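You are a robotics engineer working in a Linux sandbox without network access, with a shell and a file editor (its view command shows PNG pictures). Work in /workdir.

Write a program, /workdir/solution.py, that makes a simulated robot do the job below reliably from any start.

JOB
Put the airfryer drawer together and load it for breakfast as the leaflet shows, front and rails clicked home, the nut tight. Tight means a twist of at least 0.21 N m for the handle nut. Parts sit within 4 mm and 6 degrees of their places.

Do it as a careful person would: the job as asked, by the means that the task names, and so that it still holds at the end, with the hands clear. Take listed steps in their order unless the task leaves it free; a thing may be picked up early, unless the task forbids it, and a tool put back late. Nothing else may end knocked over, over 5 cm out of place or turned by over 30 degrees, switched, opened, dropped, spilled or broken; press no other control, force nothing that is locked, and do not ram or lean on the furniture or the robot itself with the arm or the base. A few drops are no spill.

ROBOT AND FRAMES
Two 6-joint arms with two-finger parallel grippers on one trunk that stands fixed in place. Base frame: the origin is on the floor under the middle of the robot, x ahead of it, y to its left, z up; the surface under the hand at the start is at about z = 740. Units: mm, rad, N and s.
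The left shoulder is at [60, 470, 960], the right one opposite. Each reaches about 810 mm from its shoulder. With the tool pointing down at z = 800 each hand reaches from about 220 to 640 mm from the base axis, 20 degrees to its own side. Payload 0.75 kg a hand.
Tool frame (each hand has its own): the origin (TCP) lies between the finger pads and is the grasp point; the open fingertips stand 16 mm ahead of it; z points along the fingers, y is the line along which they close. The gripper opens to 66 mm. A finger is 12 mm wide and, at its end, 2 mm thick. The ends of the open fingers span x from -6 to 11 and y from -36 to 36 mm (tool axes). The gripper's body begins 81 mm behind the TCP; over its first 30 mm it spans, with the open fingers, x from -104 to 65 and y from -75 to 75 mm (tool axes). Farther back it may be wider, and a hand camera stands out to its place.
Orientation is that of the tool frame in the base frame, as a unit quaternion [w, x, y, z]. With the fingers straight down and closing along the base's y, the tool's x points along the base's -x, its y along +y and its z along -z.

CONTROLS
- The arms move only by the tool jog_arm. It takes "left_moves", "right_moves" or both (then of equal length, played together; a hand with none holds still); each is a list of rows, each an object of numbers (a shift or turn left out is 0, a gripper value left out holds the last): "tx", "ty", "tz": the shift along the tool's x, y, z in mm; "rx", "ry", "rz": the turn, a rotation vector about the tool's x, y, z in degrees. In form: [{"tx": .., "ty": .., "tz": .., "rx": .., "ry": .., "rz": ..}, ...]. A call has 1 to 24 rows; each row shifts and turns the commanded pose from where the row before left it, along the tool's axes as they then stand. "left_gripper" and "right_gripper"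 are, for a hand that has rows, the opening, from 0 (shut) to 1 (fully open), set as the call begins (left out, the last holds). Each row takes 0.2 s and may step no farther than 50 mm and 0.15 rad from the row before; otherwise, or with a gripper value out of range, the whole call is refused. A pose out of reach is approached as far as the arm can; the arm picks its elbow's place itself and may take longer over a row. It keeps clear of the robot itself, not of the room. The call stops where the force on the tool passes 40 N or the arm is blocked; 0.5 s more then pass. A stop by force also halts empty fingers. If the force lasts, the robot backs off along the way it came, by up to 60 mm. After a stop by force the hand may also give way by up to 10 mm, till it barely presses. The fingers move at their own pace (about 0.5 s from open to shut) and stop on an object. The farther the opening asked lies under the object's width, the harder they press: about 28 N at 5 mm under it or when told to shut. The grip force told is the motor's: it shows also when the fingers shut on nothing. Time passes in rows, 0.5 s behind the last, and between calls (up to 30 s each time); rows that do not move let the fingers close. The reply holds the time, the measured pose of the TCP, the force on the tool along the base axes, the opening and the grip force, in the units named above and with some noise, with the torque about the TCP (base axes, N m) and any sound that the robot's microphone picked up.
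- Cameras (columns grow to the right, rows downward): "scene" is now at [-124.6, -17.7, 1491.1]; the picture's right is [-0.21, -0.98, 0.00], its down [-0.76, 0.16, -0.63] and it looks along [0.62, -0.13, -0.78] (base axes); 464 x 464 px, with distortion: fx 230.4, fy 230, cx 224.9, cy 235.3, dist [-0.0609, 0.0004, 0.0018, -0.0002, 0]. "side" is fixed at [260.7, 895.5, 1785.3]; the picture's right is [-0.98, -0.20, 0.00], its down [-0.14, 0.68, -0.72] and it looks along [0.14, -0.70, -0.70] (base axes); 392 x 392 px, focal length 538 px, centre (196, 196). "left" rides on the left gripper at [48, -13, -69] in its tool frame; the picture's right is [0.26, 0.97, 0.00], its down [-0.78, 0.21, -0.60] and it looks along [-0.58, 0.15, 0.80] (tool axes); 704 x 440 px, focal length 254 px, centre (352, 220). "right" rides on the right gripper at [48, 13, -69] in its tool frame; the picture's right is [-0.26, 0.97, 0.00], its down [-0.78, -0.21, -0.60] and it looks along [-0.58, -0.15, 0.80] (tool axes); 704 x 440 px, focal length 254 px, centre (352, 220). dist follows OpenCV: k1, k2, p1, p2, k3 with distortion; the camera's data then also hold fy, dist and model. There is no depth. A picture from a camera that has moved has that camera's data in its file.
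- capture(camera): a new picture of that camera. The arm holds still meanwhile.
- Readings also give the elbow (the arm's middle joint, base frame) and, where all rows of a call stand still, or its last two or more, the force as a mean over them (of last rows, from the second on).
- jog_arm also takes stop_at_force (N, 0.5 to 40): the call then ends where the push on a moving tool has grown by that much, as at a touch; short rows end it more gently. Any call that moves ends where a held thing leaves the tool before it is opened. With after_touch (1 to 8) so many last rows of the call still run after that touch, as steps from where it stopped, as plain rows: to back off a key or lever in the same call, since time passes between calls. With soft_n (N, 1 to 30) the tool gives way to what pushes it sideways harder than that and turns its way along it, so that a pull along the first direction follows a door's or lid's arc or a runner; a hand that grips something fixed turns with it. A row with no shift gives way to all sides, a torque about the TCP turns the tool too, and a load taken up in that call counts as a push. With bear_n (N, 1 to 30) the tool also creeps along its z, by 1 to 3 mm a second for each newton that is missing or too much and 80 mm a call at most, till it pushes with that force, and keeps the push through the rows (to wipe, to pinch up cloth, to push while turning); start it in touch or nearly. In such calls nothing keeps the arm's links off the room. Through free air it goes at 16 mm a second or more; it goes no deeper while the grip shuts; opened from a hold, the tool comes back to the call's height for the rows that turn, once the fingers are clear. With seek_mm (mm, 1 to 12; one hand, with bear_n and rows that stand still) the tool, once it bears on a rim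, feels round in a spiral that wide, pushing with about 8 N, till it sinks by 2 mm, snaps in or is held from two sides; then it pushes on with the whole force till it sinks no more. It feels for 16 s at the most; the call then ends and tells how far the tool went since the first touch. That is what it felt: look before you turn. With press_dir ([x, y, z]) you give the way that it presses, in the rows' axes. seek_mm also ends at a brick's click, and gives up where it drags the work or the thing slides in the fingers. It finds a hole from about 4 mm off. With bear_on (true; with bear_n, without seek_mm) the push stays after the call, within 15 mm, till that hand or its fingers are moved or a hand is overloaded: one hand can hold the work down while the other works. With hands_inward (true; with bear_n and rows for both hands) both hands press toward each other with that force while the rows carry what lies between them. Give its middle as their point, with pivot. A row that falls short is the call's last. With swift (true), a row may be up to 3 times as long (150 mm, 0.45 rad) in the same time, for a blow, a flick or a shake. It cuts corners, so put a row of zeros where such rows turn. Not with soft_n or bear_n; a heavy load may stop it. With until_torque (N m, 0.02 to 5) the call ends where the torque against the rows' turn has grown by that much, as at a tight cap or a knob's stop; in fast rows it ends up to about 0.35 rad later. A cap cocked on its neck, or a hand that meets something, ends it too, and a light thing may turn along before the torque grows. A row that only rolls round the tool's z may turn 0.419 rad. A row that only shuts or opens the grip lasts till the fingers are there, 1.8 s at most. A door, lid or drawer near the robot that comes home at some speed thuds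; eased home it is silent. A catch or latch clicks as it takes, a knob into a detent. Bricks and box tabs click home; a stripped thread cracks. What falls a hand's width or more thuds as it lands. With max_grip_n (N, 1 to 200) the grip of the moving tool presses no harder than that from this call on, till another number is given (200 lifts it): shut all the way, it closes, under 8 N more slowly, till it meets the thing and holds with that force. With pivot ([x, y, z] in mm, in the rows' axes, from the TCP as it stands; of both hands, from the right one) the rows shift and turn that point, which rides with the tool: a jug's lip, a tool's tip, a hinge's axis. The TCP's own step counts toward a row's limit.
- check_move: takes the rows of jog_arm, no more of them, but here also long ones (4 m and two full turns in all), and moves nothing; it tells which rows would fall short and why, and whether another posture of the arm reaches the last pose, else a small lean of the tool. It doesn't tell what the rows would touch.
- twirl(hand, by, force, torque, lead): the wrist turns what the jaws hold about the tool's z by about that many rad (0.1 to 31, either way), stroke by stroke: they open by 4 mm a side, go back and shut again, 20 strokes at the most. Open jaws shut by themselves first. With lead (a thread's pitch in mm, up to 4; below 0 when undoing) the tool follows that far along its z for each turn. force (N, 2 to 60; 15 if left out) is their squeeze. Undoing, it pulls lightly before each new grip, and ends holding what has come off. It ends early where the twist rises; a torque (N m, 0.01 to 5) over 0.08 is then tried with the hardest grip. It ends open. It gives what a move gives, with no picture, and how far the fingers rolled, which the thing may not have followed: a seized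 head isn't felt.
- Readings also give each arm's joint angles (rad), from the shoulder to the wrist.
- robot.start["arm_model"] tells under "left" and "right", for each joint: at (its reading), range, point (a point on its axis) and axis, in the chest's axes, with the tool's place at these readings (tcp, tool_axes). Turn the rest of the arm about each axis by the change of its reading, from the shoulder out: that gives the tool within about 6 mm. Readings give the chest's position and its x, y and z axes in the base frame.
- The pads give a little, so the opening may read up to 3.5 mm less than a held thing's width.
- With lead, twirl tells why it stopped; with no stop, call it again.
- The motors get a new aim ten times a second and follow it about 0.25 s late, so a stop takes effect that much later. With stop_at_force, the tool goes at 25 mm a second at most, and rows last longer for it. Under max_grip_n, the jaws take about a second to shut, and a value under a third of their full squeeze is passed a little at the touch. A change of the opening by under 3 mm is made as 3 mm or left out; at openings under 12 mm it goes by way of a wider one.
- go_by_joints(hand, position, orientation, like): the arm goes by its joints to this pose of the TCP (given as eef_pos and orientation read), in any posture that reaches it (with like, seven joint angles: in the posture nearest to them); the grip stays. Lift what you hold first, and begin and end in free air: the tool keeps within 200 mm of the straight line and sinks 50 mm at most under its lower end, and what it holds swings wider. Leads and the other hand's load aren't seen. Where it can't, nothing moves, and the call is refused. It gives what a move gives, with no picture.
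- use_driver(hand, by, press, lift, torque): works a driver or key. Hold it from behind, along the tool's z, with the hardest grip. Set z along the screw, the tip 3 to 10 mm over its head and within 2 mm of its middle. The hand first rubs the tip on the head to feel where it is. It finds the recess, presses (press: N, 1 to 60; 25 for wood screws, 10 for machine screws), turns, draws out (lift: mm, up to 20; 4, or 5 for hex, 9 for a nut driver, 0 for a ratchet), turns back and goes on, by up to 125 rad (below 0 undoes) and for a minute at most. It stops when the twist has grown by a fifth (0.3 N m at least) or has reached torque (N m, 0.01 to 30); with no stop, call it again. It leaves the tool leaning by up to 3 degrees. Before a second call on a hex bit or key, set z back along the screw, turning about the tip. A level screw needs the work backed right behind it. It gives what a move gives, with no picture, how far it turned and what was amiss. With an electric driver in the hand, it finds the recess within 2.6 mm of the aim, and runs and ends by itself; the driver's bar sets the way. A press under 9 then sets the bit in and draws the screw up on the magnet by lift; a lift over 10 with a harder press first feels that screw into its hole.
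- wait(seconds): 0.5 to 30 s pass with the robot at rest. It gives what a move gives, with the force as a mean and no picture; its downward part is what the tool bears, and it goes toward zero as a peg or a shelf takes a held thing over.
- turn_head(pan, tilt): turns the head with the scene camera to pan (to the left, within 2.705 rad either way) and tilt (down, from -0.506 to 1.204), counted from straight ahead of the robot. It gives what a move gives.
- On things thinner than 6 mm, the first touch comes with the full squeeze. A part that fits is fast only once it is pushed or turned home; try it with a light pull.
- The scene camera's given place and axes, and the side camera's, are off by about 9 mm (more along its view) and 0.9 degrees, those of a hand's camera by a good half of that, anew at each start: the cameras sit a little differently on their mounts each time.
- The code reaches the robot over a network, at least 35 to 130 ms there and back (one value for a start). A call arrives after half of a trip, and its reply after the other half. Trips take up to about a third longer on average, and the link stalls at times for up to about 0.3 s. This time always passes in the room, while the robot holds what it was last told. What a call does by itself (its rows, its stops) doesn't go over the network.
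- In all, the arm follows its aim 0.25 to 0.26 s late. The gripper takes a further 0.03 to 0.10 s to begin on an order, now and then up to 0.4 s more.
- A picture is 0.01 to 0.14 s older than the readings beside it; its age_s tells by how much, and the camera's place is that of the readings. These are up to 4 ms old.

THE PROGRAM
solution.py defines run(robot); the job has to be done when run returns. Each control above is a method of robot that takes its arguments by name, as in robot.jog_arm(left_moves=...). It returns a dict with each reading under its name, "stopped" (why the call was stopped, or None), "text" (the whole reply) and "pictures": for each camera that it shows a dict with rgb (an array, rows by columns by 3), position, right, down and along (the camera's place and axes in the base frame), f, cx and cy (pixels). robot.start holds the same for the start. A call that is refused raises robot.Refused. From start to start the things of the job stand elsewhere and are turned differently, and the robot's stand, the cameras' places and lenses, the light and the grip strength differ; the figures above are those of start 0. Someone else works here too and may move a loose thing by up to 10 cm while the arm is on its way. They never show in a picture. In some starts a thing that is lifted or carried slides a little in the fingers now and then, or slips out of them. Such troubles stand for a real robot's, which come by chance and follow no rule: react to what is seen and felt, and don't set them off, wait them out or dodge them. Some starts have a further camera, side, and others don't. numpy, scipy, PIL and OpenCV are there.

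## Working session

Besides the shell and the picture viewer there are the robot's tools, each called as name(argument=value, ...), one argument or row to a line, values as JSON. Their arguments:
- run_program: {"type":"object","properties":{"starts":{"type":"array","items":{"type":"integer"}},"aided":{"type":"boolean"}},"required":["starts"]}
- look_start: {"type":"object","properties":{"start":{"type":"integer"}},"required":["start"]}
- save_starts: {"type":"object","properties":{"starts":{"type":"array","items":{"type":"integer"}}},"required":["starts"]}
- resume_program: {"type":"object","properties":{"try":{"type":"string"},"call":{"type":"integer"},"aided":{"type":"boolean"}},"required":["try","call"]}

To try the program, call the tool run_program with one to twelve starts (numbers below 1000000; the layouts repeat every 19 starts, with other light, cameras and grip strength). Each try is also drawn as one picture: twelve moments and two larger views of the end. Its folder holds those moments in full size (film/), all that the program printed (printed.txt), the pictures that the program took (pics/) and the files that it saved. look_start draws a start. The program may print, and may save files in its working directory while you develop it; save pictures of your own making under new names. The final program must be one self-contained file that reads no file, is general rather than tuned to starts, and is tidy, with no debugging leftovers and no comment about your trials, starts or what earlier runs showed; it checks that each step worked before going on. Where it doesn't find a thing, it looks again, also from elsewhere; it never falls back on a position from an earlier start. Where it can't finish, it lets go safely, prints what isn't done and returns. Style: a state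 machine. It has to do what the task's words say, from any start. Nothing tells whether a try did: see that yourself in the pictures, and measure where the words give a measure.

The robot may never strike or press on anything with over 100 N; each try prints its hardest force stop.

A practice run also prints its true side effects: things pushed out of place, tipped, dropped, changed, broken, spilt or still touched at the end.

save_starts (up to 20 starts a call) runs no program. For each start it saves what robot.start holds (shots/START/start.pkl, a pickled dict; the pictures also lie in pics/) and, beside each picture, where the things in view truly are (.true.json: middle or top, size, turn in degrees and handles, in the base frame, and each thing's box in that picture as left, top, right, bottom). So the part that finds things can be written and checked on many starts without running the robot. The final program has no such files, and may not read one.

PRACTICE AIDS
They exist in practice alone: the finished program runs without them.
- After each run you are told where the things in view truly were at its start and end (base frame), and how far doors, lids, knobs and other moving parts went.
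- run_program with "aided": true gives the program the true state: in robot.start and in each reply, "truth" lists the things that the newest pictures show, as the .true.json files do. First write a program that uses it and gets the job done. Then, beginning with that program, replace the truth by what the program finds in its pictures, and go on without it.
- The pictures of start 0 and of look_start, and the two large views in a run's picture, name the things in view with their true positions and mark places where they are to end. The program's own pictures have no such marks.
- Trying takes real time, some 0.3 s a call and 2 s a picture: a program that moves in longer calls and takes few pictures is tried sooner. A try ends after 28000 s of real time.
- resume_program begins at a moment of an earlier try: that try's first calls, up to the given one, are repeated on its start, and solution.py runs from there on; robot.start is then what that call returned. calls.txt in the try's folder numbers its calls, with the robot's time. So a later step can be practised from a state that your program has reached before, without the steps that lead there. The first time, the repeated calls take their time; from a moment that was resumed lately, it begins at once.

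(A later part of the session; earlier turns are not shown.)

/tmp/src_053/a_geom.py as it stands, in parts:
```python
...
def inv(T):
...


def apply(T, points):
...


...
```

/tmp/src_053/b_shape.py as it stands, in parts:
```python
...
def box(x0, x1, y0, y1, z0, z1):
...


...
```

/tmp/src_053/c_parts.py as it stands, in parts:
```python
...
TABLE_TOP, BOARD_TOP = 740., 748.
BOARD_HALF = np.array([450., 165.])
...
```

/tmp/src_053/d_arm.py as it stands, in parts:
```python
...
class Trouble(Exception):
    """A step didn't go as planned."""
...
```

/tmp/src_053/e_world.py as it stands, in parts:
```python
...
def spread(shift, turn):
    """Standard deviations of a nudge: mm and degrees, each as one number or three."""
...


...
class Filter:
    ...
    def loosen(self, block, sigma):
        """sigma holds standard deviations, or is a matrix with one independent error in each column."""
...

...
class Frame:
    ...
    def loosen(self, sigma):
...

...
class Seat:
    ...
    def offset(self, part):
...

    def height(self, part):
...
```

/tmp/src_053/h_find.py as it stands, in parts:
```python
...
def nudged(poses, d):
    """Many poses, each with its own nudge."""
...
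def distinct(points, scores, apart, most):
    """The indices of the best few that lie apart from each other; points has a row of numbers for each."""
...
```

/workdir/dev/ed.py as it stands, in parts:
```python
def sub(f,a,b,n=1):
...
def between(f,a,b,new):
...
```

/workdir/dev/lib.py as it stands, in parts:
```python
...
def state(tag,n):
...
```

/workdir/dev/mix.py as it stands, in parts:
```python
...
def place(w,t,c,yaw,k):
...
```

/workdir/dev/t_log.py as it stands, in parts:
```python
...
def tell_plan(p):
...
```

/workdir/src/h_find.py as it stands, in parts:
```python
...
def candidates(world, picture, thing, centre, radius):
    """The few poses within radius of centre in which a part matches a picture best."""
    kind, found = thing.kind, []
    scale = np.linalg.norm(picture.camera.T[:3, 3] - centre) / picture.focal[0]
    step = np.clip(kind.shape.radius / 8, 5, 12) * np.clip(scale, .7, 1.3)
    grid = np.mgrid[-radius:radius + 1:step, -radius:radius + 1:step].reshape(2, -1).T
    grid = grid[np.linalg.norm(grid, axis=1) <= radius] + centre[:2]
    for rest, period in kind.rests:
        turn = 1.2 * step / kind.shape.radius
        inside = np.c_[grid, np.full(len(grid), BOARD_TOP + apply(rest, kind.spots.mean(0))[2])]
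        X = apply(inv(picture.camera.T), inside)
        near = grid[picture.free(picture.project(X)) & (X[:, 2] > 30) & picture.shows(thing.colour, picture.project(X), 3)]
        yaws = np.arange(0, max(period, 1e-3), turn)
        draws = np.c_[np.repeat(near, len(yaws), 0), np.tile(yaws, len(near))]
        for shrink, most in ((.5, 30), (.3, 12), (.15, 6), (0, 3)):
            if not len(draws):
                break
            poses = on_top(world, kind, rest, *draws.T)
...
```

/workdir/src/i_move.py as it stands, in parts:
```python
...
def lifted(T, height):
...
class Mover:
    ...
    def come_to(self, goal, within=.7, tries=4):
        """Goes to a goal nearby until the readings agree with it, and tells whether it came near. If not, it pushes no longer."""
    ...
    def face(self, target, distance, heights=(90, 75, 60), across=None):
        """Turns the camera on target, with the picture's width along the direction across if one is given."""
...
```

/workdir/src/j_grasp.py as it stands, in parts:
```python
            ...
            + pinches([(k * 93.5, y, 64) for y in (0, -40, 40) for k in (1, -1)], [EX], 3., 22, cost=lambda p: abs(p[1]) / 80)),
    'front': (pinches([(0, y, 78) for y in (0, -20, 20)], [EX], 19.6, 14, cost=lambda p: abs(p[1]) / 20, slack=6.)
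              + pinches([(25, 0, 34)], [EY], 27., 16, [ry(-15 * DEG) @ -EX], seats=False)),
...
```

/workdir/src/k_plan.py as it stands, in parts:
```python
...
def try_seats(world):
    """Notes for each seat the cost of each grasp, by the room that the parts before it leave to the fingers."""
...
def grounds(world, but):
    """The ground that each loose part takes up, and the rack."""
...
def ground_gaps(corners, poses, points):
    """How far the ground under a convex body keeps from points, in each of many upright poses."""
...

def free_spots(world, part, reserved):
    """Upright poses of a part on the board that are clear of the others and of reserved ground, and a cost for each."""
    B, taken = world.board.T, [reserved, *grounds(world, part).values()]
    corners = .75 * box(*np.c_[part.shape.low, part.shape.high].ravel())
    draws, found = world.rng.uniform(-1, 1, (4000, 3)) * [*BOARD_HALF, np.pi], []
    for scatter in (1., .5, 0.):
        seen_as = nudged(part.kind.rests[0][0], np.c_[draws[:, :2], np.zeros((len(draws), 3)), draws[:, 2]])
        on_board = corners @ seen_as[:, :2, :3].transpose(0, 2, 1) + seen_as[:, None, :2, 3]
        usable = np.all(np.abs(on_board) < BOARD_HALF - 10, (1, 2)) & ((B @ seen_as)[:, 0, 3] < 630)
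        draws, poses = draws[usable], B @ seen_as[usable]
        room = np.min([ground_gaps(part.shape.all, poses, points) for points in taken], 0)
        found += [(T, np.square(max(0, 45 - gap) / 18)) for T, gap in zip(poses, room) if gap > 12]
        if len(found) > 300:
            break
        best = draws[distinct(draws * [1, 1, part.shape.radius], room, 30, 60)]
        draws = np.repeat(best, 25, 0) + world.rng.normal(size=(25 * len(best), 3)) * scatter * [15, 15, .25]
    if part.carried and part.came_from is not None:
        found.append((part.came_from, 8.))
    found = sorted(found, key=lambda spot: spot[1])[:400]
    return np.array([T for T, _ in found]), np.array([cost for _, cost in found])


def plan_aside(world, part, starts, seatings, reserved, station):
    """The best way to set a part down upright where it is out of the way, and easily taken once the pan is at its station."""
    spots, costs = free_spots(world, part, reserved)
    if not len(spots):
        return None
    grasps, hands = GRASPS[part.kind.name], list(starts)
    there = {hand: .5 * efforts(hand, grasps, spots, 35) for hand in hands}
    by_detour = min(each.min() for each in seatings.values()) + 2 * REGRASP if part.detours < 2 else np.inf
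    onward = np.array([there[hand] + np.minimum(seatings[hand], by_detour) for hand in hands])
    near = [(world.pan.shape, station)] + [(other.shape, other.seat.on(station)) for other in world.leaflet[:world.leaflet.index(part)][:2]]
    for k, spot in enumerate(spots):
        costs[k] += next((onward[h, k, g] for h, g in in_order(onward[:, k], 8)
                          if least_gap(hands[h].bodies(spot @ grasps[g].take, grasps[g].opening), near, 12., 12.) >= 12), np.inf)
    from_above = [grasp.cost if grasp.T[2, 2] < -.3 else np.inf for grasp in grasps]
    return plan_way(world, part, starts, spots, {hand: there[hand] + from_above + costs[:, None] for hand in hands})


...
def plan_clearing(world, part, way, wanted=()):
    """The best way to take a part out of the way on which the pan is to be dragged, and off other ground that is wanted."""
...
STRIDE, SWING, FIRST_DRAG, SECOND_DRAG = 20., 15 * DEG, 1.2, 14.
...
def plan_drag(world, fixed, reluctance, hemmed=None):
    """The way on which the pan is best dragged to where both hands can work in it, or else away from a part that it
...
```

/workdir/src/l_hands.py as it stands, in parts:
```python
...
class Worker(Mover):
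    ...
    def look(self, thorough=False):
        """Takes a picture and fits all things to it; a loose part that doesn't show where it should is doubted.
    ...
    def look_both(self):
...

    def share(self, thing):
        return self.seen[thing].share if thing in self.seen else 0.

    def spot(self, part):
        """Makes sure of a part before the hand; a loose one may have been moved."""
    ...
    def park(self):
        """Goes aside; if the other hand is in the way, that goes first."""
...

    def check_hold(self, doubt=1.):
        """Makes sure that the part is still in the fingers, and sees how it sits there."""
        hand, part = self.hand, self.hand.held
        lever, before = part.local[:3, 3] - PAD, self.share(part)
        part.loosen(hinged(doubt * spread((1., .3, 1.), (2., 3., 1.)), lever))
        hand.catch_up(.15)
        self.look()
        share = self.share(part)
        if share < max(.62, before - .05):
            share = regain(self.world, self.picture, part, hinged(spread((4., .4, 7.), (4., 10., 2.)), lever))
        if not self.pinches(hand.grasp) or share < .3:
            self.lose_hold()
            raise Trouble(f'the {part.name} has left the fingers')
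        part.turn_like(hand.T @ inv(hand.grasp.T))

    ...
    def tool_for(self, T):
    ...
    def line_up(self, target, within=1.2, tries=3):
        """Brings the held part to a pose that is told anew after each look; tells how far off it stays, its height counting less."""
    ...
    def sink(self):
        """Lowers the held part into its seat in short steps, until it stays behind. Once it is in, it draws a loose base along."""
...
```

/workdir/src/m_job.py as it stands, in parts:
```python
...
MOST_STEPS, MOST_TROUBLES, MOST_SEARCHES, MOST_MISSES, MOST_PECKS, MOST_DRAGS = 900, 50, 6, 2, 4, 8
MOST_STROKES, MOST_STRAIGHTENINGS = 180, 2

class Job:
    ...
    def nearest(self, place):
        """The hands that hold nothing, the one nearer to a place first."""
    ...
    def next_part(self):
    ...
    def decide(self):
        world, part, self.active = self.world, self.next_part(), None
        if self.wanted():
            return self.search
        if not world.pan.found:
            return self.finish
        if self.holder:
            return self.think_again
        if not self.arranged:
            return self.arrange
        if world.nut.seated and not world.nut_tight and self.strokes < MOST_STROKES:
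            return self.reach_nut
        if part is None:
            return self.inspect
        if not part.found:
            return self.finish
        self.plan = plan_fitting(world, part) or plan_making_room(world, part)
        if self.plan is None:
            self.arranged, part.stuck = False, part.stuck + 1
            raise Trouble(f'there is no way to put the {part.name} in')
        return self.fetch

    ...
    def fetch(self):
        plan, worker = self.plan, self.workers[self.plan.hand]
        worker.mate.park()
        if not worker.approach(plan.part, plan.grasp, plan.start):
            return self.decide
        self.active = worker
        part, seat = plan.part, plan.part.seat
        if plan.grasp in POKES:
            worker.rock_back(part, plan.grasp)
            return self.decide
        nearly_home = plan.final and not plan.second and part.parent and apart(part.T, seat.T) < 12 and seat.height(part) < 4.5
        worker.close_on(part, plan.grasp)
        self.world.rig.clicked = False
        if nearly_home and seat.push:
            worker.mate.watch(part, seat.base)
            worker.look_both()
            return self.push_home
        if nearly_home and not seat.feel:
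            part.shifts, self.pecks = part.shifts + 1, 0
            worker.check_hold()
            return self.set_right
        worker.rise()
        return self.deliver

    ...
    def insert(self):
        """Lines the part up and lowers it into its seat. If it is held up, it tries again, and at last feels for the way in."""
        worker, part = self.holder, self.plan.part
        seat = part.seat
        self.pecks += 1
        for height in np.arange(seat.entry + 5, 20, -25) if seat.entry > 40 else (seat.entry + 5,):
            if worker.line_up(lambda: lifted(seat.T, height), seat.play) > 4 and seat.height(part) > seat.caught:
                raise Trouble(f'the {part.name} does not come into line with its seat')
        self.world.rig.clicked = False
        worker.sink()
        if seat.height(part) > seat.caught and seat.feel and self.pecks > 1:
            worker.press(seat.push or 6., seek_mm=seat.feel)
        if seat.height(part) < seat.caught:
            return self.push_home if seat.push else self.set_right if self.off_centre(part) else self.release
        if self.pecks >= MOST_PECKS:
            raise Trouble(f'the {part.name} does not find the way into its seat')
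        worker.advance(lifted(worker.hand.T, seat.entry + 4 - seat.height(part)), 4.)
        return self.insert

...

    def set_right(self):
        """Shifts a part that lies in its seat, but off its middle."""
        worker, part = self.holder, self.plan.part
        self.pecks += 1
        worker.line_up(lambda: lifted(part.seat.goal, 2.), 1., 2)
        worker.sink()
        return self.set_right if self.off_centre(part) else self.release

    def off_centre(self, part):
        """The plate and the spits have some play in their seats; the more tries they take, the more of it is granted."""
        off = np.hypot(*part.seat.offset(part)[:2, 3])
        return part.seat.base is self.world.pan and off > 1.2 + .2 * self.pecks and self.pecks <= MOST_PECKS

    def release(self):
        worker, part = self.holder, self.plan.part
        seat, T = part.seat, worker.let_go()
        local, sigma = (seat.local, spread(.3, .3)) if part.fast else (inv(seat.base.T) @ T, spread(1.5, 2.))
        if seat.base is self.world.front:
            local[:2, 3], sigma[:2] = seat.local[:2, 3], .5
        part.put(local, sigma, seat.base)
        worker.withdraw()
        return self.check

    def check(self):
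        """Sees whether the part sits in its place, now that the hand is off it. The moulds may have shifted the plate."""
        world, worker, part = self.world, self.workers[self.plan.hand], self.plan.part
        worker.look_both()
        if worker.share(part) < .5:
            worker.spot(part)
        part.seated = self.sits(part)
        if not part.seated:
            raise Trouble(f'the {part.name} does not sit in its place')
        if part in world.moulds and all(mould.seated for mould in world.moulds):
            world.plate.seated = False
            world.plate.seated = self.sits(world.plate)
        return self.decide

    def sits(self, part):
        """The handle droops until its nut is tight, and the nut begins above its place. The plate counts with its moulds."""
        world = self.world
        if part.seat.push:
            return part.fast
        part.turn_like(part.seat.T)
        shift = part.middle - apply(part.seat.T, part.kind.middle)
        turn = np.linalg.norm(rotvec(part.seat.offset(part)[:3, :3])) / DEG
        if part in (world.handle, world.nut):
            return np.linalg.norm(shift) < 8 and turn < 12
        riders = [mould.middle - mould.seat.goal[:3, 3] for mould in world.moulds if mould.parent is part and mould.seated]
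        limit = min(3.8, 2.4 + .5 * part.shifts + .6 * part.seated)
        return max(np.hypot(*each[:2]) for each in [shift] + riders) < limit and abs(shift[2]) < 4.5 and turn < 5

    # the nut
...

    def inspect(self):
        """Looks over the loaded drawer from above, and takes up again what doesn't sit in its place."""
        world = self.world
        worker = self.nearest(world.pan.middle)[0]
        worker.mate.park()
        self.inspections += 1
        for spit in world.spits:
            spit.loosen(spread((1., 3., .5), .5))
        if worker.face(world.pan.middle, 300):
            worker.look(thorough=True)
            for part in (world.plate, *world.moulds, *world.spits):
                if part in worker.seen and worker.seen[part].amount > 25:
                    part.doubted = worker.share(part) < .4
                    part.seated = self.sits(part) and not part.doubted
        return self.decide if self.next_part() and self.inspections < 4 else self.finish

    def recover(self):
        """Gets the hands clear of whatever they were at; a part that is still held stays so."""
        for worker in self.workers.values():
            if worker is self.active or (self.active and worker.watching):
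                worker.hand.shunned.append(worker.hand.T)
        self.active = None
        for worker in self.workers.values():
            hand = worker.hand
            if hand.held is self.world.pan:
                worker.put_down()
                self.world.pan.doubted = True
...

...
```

```bash
cd /workdir/dev; export OMP_NUM_THREADS=1 OPENBLAS_NUM_THREADS=1 PYTHONPATH=.:$PYTHONPATH; rm -rf /tmp/src_054; cp -r ../src /tmp/src_054; cat ed.py
cat > tmp.py <<'E'
from ed import *
between('k_','def free_spots','def plan_aside','''def free_spots(world, part, reserved):
    """Upright poses of a part on each half of the board, clear of the others and of reserved ground, and a cost for each."""
    B, taken = world.board.T, [reserved, *grounds(world, part).values()]
    corners = .75 * box(*np.c_[part.shape.low, part.shape.high].ravel())
    spots = [(part.came_from, 8.)] if part.carried and part.came_from is not None else []
    for half in (1, -1):
        draws, found = world.rng.uniform((0, -1, -1), 1, (2500, 3)) * [half * BOARD_HALF[0], BOARD_HALF[1], np.pi], []
        for scatter in (1., .5, 0.):
            seen_as = nudged(part.kind.rests[0][0], np.c_[draws[:, :2], np.zeros((len(draws), 3)), draws[:, 2]])
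            on_board = corners @ seen_as[:, :2, :3].transpose(0, 2, 1) + seen_as[:, None, :2, 3]
            usable = np.all(np.abs(on_board) < BOARD_HALF - 10, (1, 2)) & ((B @ seen_as)[:, 0, 3] < 630)
            draws, poses = draws[usable], B @ seen_as[usable]
            room = np.min([ground_gaps(part.shape.all, poses, points) for points in taken], 0)
            found += [(T, np.square(max(0, 45 - gap) / 18)) for T, gap in zip(poses, room) if gap > 12]
            if len(found) > 150:
                break
            best = draws[distinct(draws * [1, 1, part.shape.radius], room, 30, 40)]
            draws = np.repeat(best, 25, 0) + world.rng.normal(size=(25 * len(best), 3)) * scatter * [15, 15, .25]
        spots += sorted(found, key=lambda spot: spot[1])[:220]
    return np.array([T for T, _ in spots]), np.array([cost for _, cost in spots])


''')
sub('h_','''    grid = grid[np.linalg.norm(grid, axis=1) <= radius] + centre[:2]
''','''    grid = grid[np.linalg.norm(grid, axis=1) <= radius] + centre[:2]
    on_board = apply(inv(world.board.T), np.c_[grid, np.full(len(grid), BOARD_TOP)])[:, :2]
    grid = grid[np.all(np.abs(on_board) < BOARD_HALF + 180, 1) & (on_board[:, 1] < BOARD_HALF[1] + 90)]
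''')
sub('h_','''    """The few poses within radius of centre in which a part matches a picture best."""''','''    """The few poses within radius of centre, and on or about the board, in which a part matches a picture best."""''')
sub('m_','''            self.arranged, part.stuck = False, part.stuck + 1
            raise Trouble(f'there is no way to put the {part.name} in')
''','''            if part.stuck >= MOST_DEAD_ENDS:
                return self.finish
            self.arranged, part.stuck, part.doubted = False, part.stuck + 1, part.parent is None
            raise Trouble(f'there is no way to put the {part.name} in')
''')
sub('m_','MOST_STROKES, MOST_STRAIGHTENINGS = 180, 2','MOST_STROKES, MOST_STRAIGHTENINGS, MOST_DEAD_ENDS = 180, 2, 7')
sub('m_','''            part.shifts, self.pecks = part.shifts + 1, 0
            worker.check_hold()
            return self.set_right
''','''            part.shifts, self.pecks = part.shifts + 1, 0
            return self.set_right
''')
sub('m_','''            return self.push_home if seat.push else self.set_right if self.off_centre(part) else self.release
''','''            return self.push_home if seat.push else self.set_right if seat.base is self.world.pan else self.release
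''')
between('m_','    def set_right','    def release','''    def set_right(self):
        """Takes up the play that the plate and the spits have in their seats; the more tries, the more of it is granted.
        A hand that holds the plate sees too little of the pan, so it goes by its readings."""
        worker, part = self.holder, self.plan.part
        seat = part.seat
        if np.hypot(*seat.offset(part)[:2, 3]) < 1.2 + .2 * self.pecks or self.pecks > MOST_PECKS:
            return self.release
        self.pecks += 1
        if part is self.world.plate:
            worker.come_to(worker.tool_for(lifted(seat.T, seat.height(part) + .5)), .7)
        else:
            worker.line_up(lambda: lifted(seat.T, 2.), 1., 2)
            worker.sink()
        return self.set_right

''')
between('m_','    def check','    def sits','''    def check(self):
        """Sees whether the part sits in its place, now that the hand is off it."""
        world, worker, part = self.world, self.workers[self.plan.hand], self.plan.part
        if part in world.moulds:
            world.plate.loosen(spread((1., 1., 0), (0, 0, .5)))
        worker.look_both()
        if worker.share(part) < .5:
            worker.spot(part)
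        if part is world.plate:
            return self.gauge
        part.seated = self.sits(part)
        if not part.seated:
            raise Trouble(f'the {part.name} does not sit in its place')
        if part in world.moulds and all(mould.seated for mould in world.moulds):
            world.plate.shifts = 0
            return self.gauge
        return self.decide

    def gauge(self):
        """Tells from above whether the plate lies in the middle of the pan, and again once the moulds may have shifted it."""
        world, worker = self.world, self.nearest(self.world.pan.middle)[0]
        world.plate.seated = False
        worker.mate.park()
        worker.look_into_pan(3.)
        world.plate.seated = self.sits(world.plate)
        return self.decide

''')
sub('m_','''        limit = min(3.8, 2.4 + .5 * part.shifts + .6 * part.seated)
''','''        limit = min(3.8, 2.2 + .4 * part.shifts + 1.6 * part.seated)
''')
between('m_','    def inspect','    def recover','''    def inspect(self):
        """Looks over the loaded drawer from above, and takes up again what doesn't sit in its place."""
        world, worker = self.world, self.nearest(self.world.pan.middle)[0]
        worker.mate.park()
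        self.inspections += 1
        for spit in world.spits:
            spit.loosen(spread((1., 3., .5), .5))
        worker.look_into_pan(1.)
        for part in (world.plate, *world.moulds, *world.spits):
            if part in worker.seen and worker.seen[part].amount > 25:
                part.doubted = worker.share(part) < .4
                part.seated = self.sits(part) and not part.doubted
        return self.decide if self.next_part() and self.inspections < 4 else self.finish

''')
sub('l_','''    def share(self, thing):''','''    def look_into_pan(self, doubt):
        """Looks from above, where the pan shows all round, at a plate that may lie so far off."""
        world = self.world
        self.face(world.pan.middle, 300)
        for thing in (world.pan, world.plate):
            thing.loosen(doubt * spread((1., 1., 0), (0, 0, .5)))
        self.look(thorough=True)

    def share(self, thing):''')
sub('j_','(0, y, 78)','(0, y, 76)')
E
python3 tmp.py
cat > tmp.py <<'E'
from lib import *
for n in (33,54,85):
    job,R=state('054_start429',n);w=job.world;try_seats(w)
    way,b=plan_drag(w,job.fixed,FIRST_DRAG)
    for part in w.rails:
        t=time.time();p=plan_clearing(w,part,way);print(n,p and tell_plan(p),round(time.time()-t,1))
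E
python3 tmp.py; cat resume.txt; cat build.py
```

```text
def sub(f,a,b,n=1):
    f='/workdir/src/'+[x for x in __import__('os').listdir('/workdir/src') if x.startswith(f)][0] if '/' not in f else f
    s=open(f).read(); assert s.count(a)>=1,(f,a); open(f,'w').write(s.replace(a,b) if n==0 else s.replace(a,b,n))
def between(f,a,b,new):
    f='/workdir/src/'+[x for x in __import__('os').listdir('/workdir/src') if x.startswith(f)][0] if '/' not in f else f
    s=open(f).read(); i=s.index(a); j=s.index(b,i+1) if b else len(s); open(f,'w').write(s[:i]+new+s[j:])
33 rail cost 0.7 right lean 0 at [ 0.  0. 11.] to [ 331.42 -342.15] 1.0
33 rail cost 10.5 left lean 90 at [-40.   -2.5  13. ] > handover to [ 625.82 -348.08] 1.3
54 rail cost 0.6 right lean 0 at [ 0.  0. 11.] to [ 331.7  -372.33] 0.8
54 rail cost 10.7 left lean 90 at [-40.   -2.5  13. ] > handover to [ 329.92 -338.31] 1.0
85 rail cost 0.6 right lean 0 at [ 0.  0. 11.] to [ 330.71 -397.  ] 0.8
85 rail cost 10.3 left lean 90 at [40.   2.5 13. ] > handover to [ 332.52 -370.99] 1.0
050_start404 132"""python3 dev/build.py [test]  -> solution.py (with dev/t_<test>.py appended)"""
import sys,glob
def source(): return '\n\n'.join(open(f).read() for f in sorted(glob.glob('/workdir/src/*.py')))
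if __name__=='__main__':
    s=source()
    if sys.argv[1:]: s=s.replace('except Exception as trouble','except Trouble as trouble')
    for a in sys.argv[1:]: s+='\n\n'+open(f'/workdir/dev/t_{a}.py').read()
    open('/workdir/solution.py','w').write(s);compile(s,'s','exec');print(s.count('\n'),'lines')
```

```bash
cd /workdir/dev; cp stop.txt stop0.txt; echo "job.troubles>=1 or name=='insert'" > stop.txt; echo "054_start426 149" > resume.txt; python3 build.py log
```

```text
3161 lines
```

resume_program(
  try="054_start426",
  call=149,
  aided=true,
)

```text
start 426: the program ran to its end; ended at 323 s after 24 calls; force stops 0; side effects: fry front is still touched; picture: runs/055_start426/film.png
truly, at the start (base frame, mm): fryer pan middle [610.0, 56.0, 789.0], turned -102.0 degrees; drawer handle middle [351.0, -220.0, 757.0], turned 176.0 degrees; crisper plate middle [572.0, 382.0, 773.0], turned 82.0 degrees; teal egg mould middle [327.0, 328.0, 768.0], turned 30.0 degrees; orange egg mould middle [365.0, 179.0, 768.0], turned 87.0 degrees; orange egg mould middle [405.0, 341.0, 768.0], turned -91.0 degrees; teal egg mould middle [428.0, 534.0, 760.0], turned -120.0 degrees; sausage spit middle [474.0, -270.0, 763.0], turned -91.0 degrees; sausage spit middle [473.0, -310.0, 763.0], turned -91.0 degrees; sausage spit middle [472.0, -350.0, 763.0], turned -91.0 degrees; sausage spit middle [471.0, -390.0, 763.0], turned -91.0 degrees; drawer front middle [540.0, -171.0, 790.0], turned -91.0 degrees; handle nut middle [348.0, -143.0, 755.0], turned -91.0 degrees; notched rail middle [409.0, 36.0, 761.0], turned -91.0 degrees; notched rail middle [357.0, 37.0, 761.0], turned -91.0 degrees; white kitchen board middle [484.0, 15.0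, 755.0], turned -91.0 degrees
truly, at the end (base frame, mm): fryer pan middle [421.0, -14.0, 789.0], turned -176.0 degrees; drawer handle middle [351.0, -220.0, 757.0], turned 176.0 degrees; crisper plate middle [572.0, 382.0, 773.0], turned 82.0 degrees; teal egg mould middle [327.0, 328.0, 768.0], turned 30.0 degrees; orange egg mould middle [365.0, 179.0, 768.0], turned 87.0 degrees; orange egg mould middle [405.0, 341.0, 768.0], turned -91.0 degrees; teal egg mould middle [428.0, 534.0, 760.0], turned -120.0 degrees; sausage spit middle [474.0, -270.0, 763.0], turned -91.0 degrees; sausage spit middle [473.0, -310.0, 763.0], turned -91.0 degrees; sausage spit middle [472.0, -350.0, 763.0], turned -91.0 degrees; sausage spit middle [471.0, -390.0, 763.0], turned -91.0 degrees; drawer front middle [296.0, -24.0, 834.0], turned -176.0 degrees; handle nut middle [348.0, -143.0, 755.0], turned -91.0 degrees; notched rail middle [571.0, 230.0, 761.0], turned -13.0 degrees; notched rail middle [332.0, -346.0, 761.0], turned -94.0 degrees; white kitchen board middle [484.0, 15.0, 755.0], turned -91.0 degrees
JUDGE 14/14 seen, worst 516.3 handle[-73 201 -55]y-8t0 plate[-167 -385   -4]y78t0 mould[  36 -312   -4]y0t0 mould[  99 -160   -4]y0t0 mould[  48 -319   -4]y0t0
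calls 173 clock 322 real 37 cpu 16 troubles 0
```

```bash
cd /workdir/dev; cp stop0.txt stop.txt; cat stop.txt; cat resume.txt; ls exp.py 2>/dev/null; python3 lint.py; python3 build.py log; wc -l ../solution.py; ls ../ | head -50
```

```text
job.troubles>=9 or spy.n>2200
054_start426 149
unused def run
attrs never read set()
longest [135, 135, 137, 140, 141]
['# Straight edges of a finger as its camera sees them: two ends, and the way from the dark side to the light one.', "# Colours by their brightness and the logarithms of red over green and green over blue, all beside the board's white.", '    # room', '    # pictures', '    # looking', '    # going about', '    # holding', '    # turning the nut', '    # finding the parts', '    # choosing the next step', '    # taking a part to its place', '    # the nut', '    # the end, and trouble']
[]
3161 lines
3161 ../solution.py
dev
pics
runs
shots
solution.py
src
start0
view
```

```bash
cd /workdir/dev; cat t_log.py; cat build.py
```

```text
import pickle,time,os,io,types,traceback
np.set_printoptions(precision=1,suppress=True,linewidth=170)
def _shared():
    S={('g',k):v for k,v in globals().items() if isinstance(v,(type,types.FunctionType)) and not k.startswith('_') and (getattr(v,'__module__',None)==Job.__module__)}
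    for k,v in KINDS.items(): S['kind',k]=v;S['shape',k]=v.shape
    for k,v in GRASPS.items():
        for n,g in enumerate(v): S['grasp',k,n]=g
    for n,g in enumerate(POKES): S['grasp','poke',n]=g
    return S
_S={}
def freeze(job):
    if not _S: _S.update({id(v):k for k,v in _shared().items()})
    f=io.BytesIO()
    class P(pickle.Pickler):
        def persistent_id(s,o):
            if o is job.world.rig.robot: return ('robot',)
            if isinstance(o,Picture): return ('picture',)
            if isinstance(o,Spy): return ('spy',)
            return _S.get(id(o))
    P(f).dump(job);return f.getvalue()
def thaw(b,robot):
    S=_shared();S['robot',]=robot;S['picture',]=None;S['spy',]=None
    class U(pickle.Unpickler):
        def persistent_load(s,k): return S[tuple(k)]
    job=U(io.BytesIO(b)).load();vars(job.world.rig).pop('call',None)
    fresh=Job(robot)
    for a,b in [(job,fresh),(job.world,fresh.world),(job.world.rig,fresh.world.rig),*zip(job.world.rig.arms.values(),fresh.world.rig.arms.values()),*zip(job.workers.values(),fresh.workers.values()),*zip(job.workers,fresh.workers),*zip([job.world.board]+job.world.parts,[fresh.world.board]+fresh.world.parts)]:
        for k,v in vars(b).items():
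            if k not in vars(a): setattr(a,k,v)
    for a,b in zip(job.world.leaflet,fresh.world.leaflet):
        for k,v in vars(b.seat).items():
            if k not in('base','costs') and (k!='local' or np.abs(a.seat.local-v).max()<3): setattr(a.seat,k,v)
    for w in job.workers.values(): w.picture=w.hand.camera.picture=Picture(dict(rgb=np.zeros((440,704,3),np.uint8),f=254.,cx=352,cy=220),w.hand.camera)
    return job
TN={'pan':'fryer pan','front':'drawer front','handle':'drawer handle','nut':'handle nut','plate':'crisper plate','teal mould':'teal egg mould','orange mould':'orange egg mould','rail':'notched rail','spit':'sausage spit','board':'white kitchen board'}
def versus(t,truth):
    c=apply(t.T,t.shape.centre);o=[x for x in truth if x['name']==TN[t.name]]
    if not o: return None,None
    x=min(o,key=lambda x:np.linalg.norm(c-x['centre']));return c-x['centre'],x
def rel(a,b):
    T=inv(b)@a;return f'{T[:3,3]} rot{rotvec(T[:3,:3])/DEG}'
def shares(m): return ' '.join(f'{t.name.split()[-1]}:{v.share:.2f}/{v.amount:.0f}' for t,v in m.seen.items() if v.amount>25 or t is m.hand.held)
class Spy:
    """Logs every call, with the state before it."""
    def __init__(s,job,first=0):
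        rig=job.world.rig
        s.job,s.n,s.call,s.f,s.t,s.last=job,first,rig.call,open('log.pk','wb'),open('trace.txt','w'),{};rig.call=s
        pickle.dump((first,'start',{},{k:v for k,v in rig.robot.start.items() if k!='pictures'},None),s.f)
    def say(s,*a): print(f'[{s.n}]',*a,file=s.t,flush=True)
    def __call__(s,control,**a):
        S=freeze(s.job) if control=='capture' else None
        r=s.call(control,**a);s.n+=1
        q=dict(r)
        if control!='capture': q.pop('pictures',None)
        else: q['pictures']={k:dict(v,rgb=cv2.imencode('.png',np.asarray(v['rgb']),[cv2.IMWRITE_PNG_COMPRESSION,1])[1]) for k,v in r['pictures'].items()}
        pickle.dump((s.n,control,a,q,S),s.f);s.f.flush();s.last=r
        if control=='capture': s.cap=r
        if 'clock' in r: s.clock=r['clock']
        if r.get('stopped') or r.get('heard'): s.say(f'   {control}: {str(r.get("stopped"))[:110]} {r.get("heard") or ""}')
        if 'the right tool went since the first touch' in r or 'the left tool went since the first touch' in r: s.say('   seek',[v for k,v in r.items() if 'first touch' in k])
        return r
def tell_plan(p):
    return f"{p.part.name} cost {p.cost:.1f} {p.hand.arm.side} lean {np.arccos(-p.grasp.T[2,2].clip(-1,1))/DEG:.0f} at {p.grasp.point}"+(" > handover" if p.second else '')+(' final' if p.final else f' to {p.target[:2,3]}')
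def instrument(spy):
    def after(cls,name,f):
        old=getattr(cls,name)
        def new(self,*a,**k):
            r=old(self,*a,**k);f(self,r,*a,**k);return r
        setattr(cls,name,new)
    def look(m,r,*a,**k):
        if spy.job.state.__name__ in('run_down','pull_up') and m.share(m.world.nut)>.55: return
        h=m.hand.held or m.mate.hand.held;extra=''
        if h and h.seat and apart(h.T,h.seat.T)<130: extra=' seat '+rel(h.T,h.seat.T)
        if m.hand.held: extra+=f' grip {rel(m.hand.T,h.T@m.hand.grasp.T)} w{m.arm.width:.1f}'
        spy.say(f'  look {m.arm.side[0]}',shares(m),extra)
    after(Worker,'look',look)
    def closed(m,r,part,grasp):
        spy.say(f'  closed {m.arm.width:.1f}',rel(m.hand.T,part.T@grasp.T))
    after(Worker,'close_on',closed)
    def stroked(m,r,way,firm):
        if firm: spy.say(f'  firm {r:.2f} height {m.world.nut.seat.height(m.world.nut):.1f} handle {yaw_of(m.world.handle.local)/DEG:.1f}')
    after(Worker,'stroke',stroked)
    low=Worker.lower
    def lower(m,T):
        low(m,T);p=m.hand.held;d=(inv(p.seat.T)@p.T)[:3,3];g=(inv(p.seat.T)@T)[:3,3]
        if np.hypot(*g[:2])<20: vars(spy).setdefault('steps',[]).append(f'{g[2]:.0f}:{d[0]-g[0]:.1f},{d[1]-g[1]:.1f},{d[2]-g[2]:.1f}')
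    Worker.lower=lower
    tch=Worker.touched
    def touched(m,share):
        if getattr(spy,'steps',None): spy.say('  sink',' '.join(spy.steps));spy.steps=[]
        tch(m,share)
    Worker.touched=touched
    old=globals()['vagueness']
    def vag(world,picture,part,base):
        v=old(world,picture,part,base)
        if picture.camera.parent.held: spy.say(f'  vagueness {v:.2f}')
        return v
    globals()['vagueness']=vag
PLACES={'drawer front':[(121.3,0,52,0)],'drawer handle':[(168.5,0,64,0)],'handle nut':[(133,0,81,None)],'crisper plate':[(0,0,28.5,180)],'teal egg mould':[(-45,36,23.5,None),(45,-36,23.5,None)],'orange egg mould':[(45,36,23.5,None),(-45,-36,23.5,None)],'notched rail':[(0,78.5,79,180),(0,-78.5,79,180)],'sausage spit':[(x,-4.5,84,0) for x in(-60,-20,20,60)]}
def judge_truth(truth):
    pan=[t for t in truth if t['name']=='fryer pan']
    if not pan: return 'no pan'
    P=pose(np.array(pan[0]['centre'])-[0,0,41],rz(pan[0]['yaw']*DEG))@pose((-11.5,0,0));out=[];n=0;worst=0
    for t in truth:
        if t['name'] in PLACES:
            c=apply(inv(P),t['centre']);p=min(PLACES[t['name']],key=lambda p:np.linalg.norm(c-p[:3]));d=c-p[:3];n+=1
            dy=0 if p[3] is None else wrap(t['yaw']-pan[0]['yaw'],p[3] or 360);tl=t['tilt']*('spit' not in t['name']);worst=max(worst,np.linalg.norm(d))
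            if np.linalg.norm(d)>2.9 or abs(dy)>4 or tl>3: out.append(f"{t['name'].split()[-1]}{np.round(d).astype(int)}y{dy:.0f}t{tl}")
    return f'{n}/14 seen, worst {worst:.1f} '+' '.join(out[:5])
def run(robot):
    n=0;until=None
    if robot.start.get('clock',0)>1:
        tag,n=open('/workdir/dev/resume.txt').read().split()[:2];n=int(n)
        job=thaw(open(f'/workdir/runs/{tag}/state_{n}.pk','rb').read(),robot)
        try_seats(job.world);job.troubles=0
        for a in job.world.rig.arms.values():
            if a.side+'_eef_pos' in robot.start: a.read(robot.start)
    else: job=Job(robot)
    spy=Spy(job,n);instrument(spy);t0=time.time();stop=open('/workdir/dev/stop.txt').read().strip() if os.path.exists('/workdir/dev/stop.txt') else ''
    while job.state:
        name=job.state.__name__;before=job.troubles
        if not os.path.exists(f'state_{spy.n}.pk'): open(f'state_{spy.n}.pk','wb').write(freeze(job))
        if name not in('decide','deliver','run_down','pull_up'): spy.say(f'== {name}',tell_plan(job.plan) if name in('fetch',) else job.wanted().name if name=='search' else job.plan.part.name if name in('fit_in','set_down','hand_over','set_right') else '',f'({getattr(spy,"clock",0):.0f} s, real {time.time()-t0:.0f}, cpu {time.process_time():.0f})')
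        if stop and eval(stop): break
        if os.path.exists('/workdir/dev/exp.py'):
            G=dict(globals());exec(open('/workdir/dev/exp.py').read(),G)
            if G['when'](job,name,spy):
                try: G['experiment'](job,spy)
                except Exception: print(traceback.format_exc()[-700:])
                break
        try:
            out=io.StringIO()
            with contextlib.redirect_stdout(out): job.step()
            if out.getvalue(): spy.say('!!',out.getvalue().strip());print(f'[{spy.n}]',out.getvalue().strip()[:90])
        except Exception: spy.say(traceback.format_exc());print(traceback.format_exc()[-700:]);break
        if name=='check' or name=='inspect':
            for p in ([job.plan.part] if name=='check' else job.world.leaflet): spy.say('  sits',p.name,rel(p.T,p.seat.T))
    r=job.world.rig.call('capture',camera='scene')
    if 'truth' in r: print('JUDGE',judge_truth(r['truth']));spy.say('JUDGE',judge_truth(r['truth']))
    open('state_end.pk','wb').write(freeze(job))
    print(f'calls {spy.n} clock {getattr(spy,"clock",0):.0f} real {time.time()-t0:.0f} cpu {time.process_time():.0f} troubles {job.troubles}')
"""python3 dev/build.py [test]  -> solution.py (with dev/t_<test>.py appended)"""
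import sys,glob
def source(): return '\n\n'.join(open(f).read() for f in sorted(glob.glob('/workdir/src/*.py')))
if __name__=='__main__':
    s=source()
    if sys.argv[1:]: s=s.replace('except Exception as trouble','except Trouble as trouble')
    for a in sys.argv[1:]: s+='\n\n'+open(f'/workdir/dev/t_{a}.py').read()
    open('/workdir/solution.py','w').write(s);compile(s,'s','exec');print(s.count('\n'),'lines')
```

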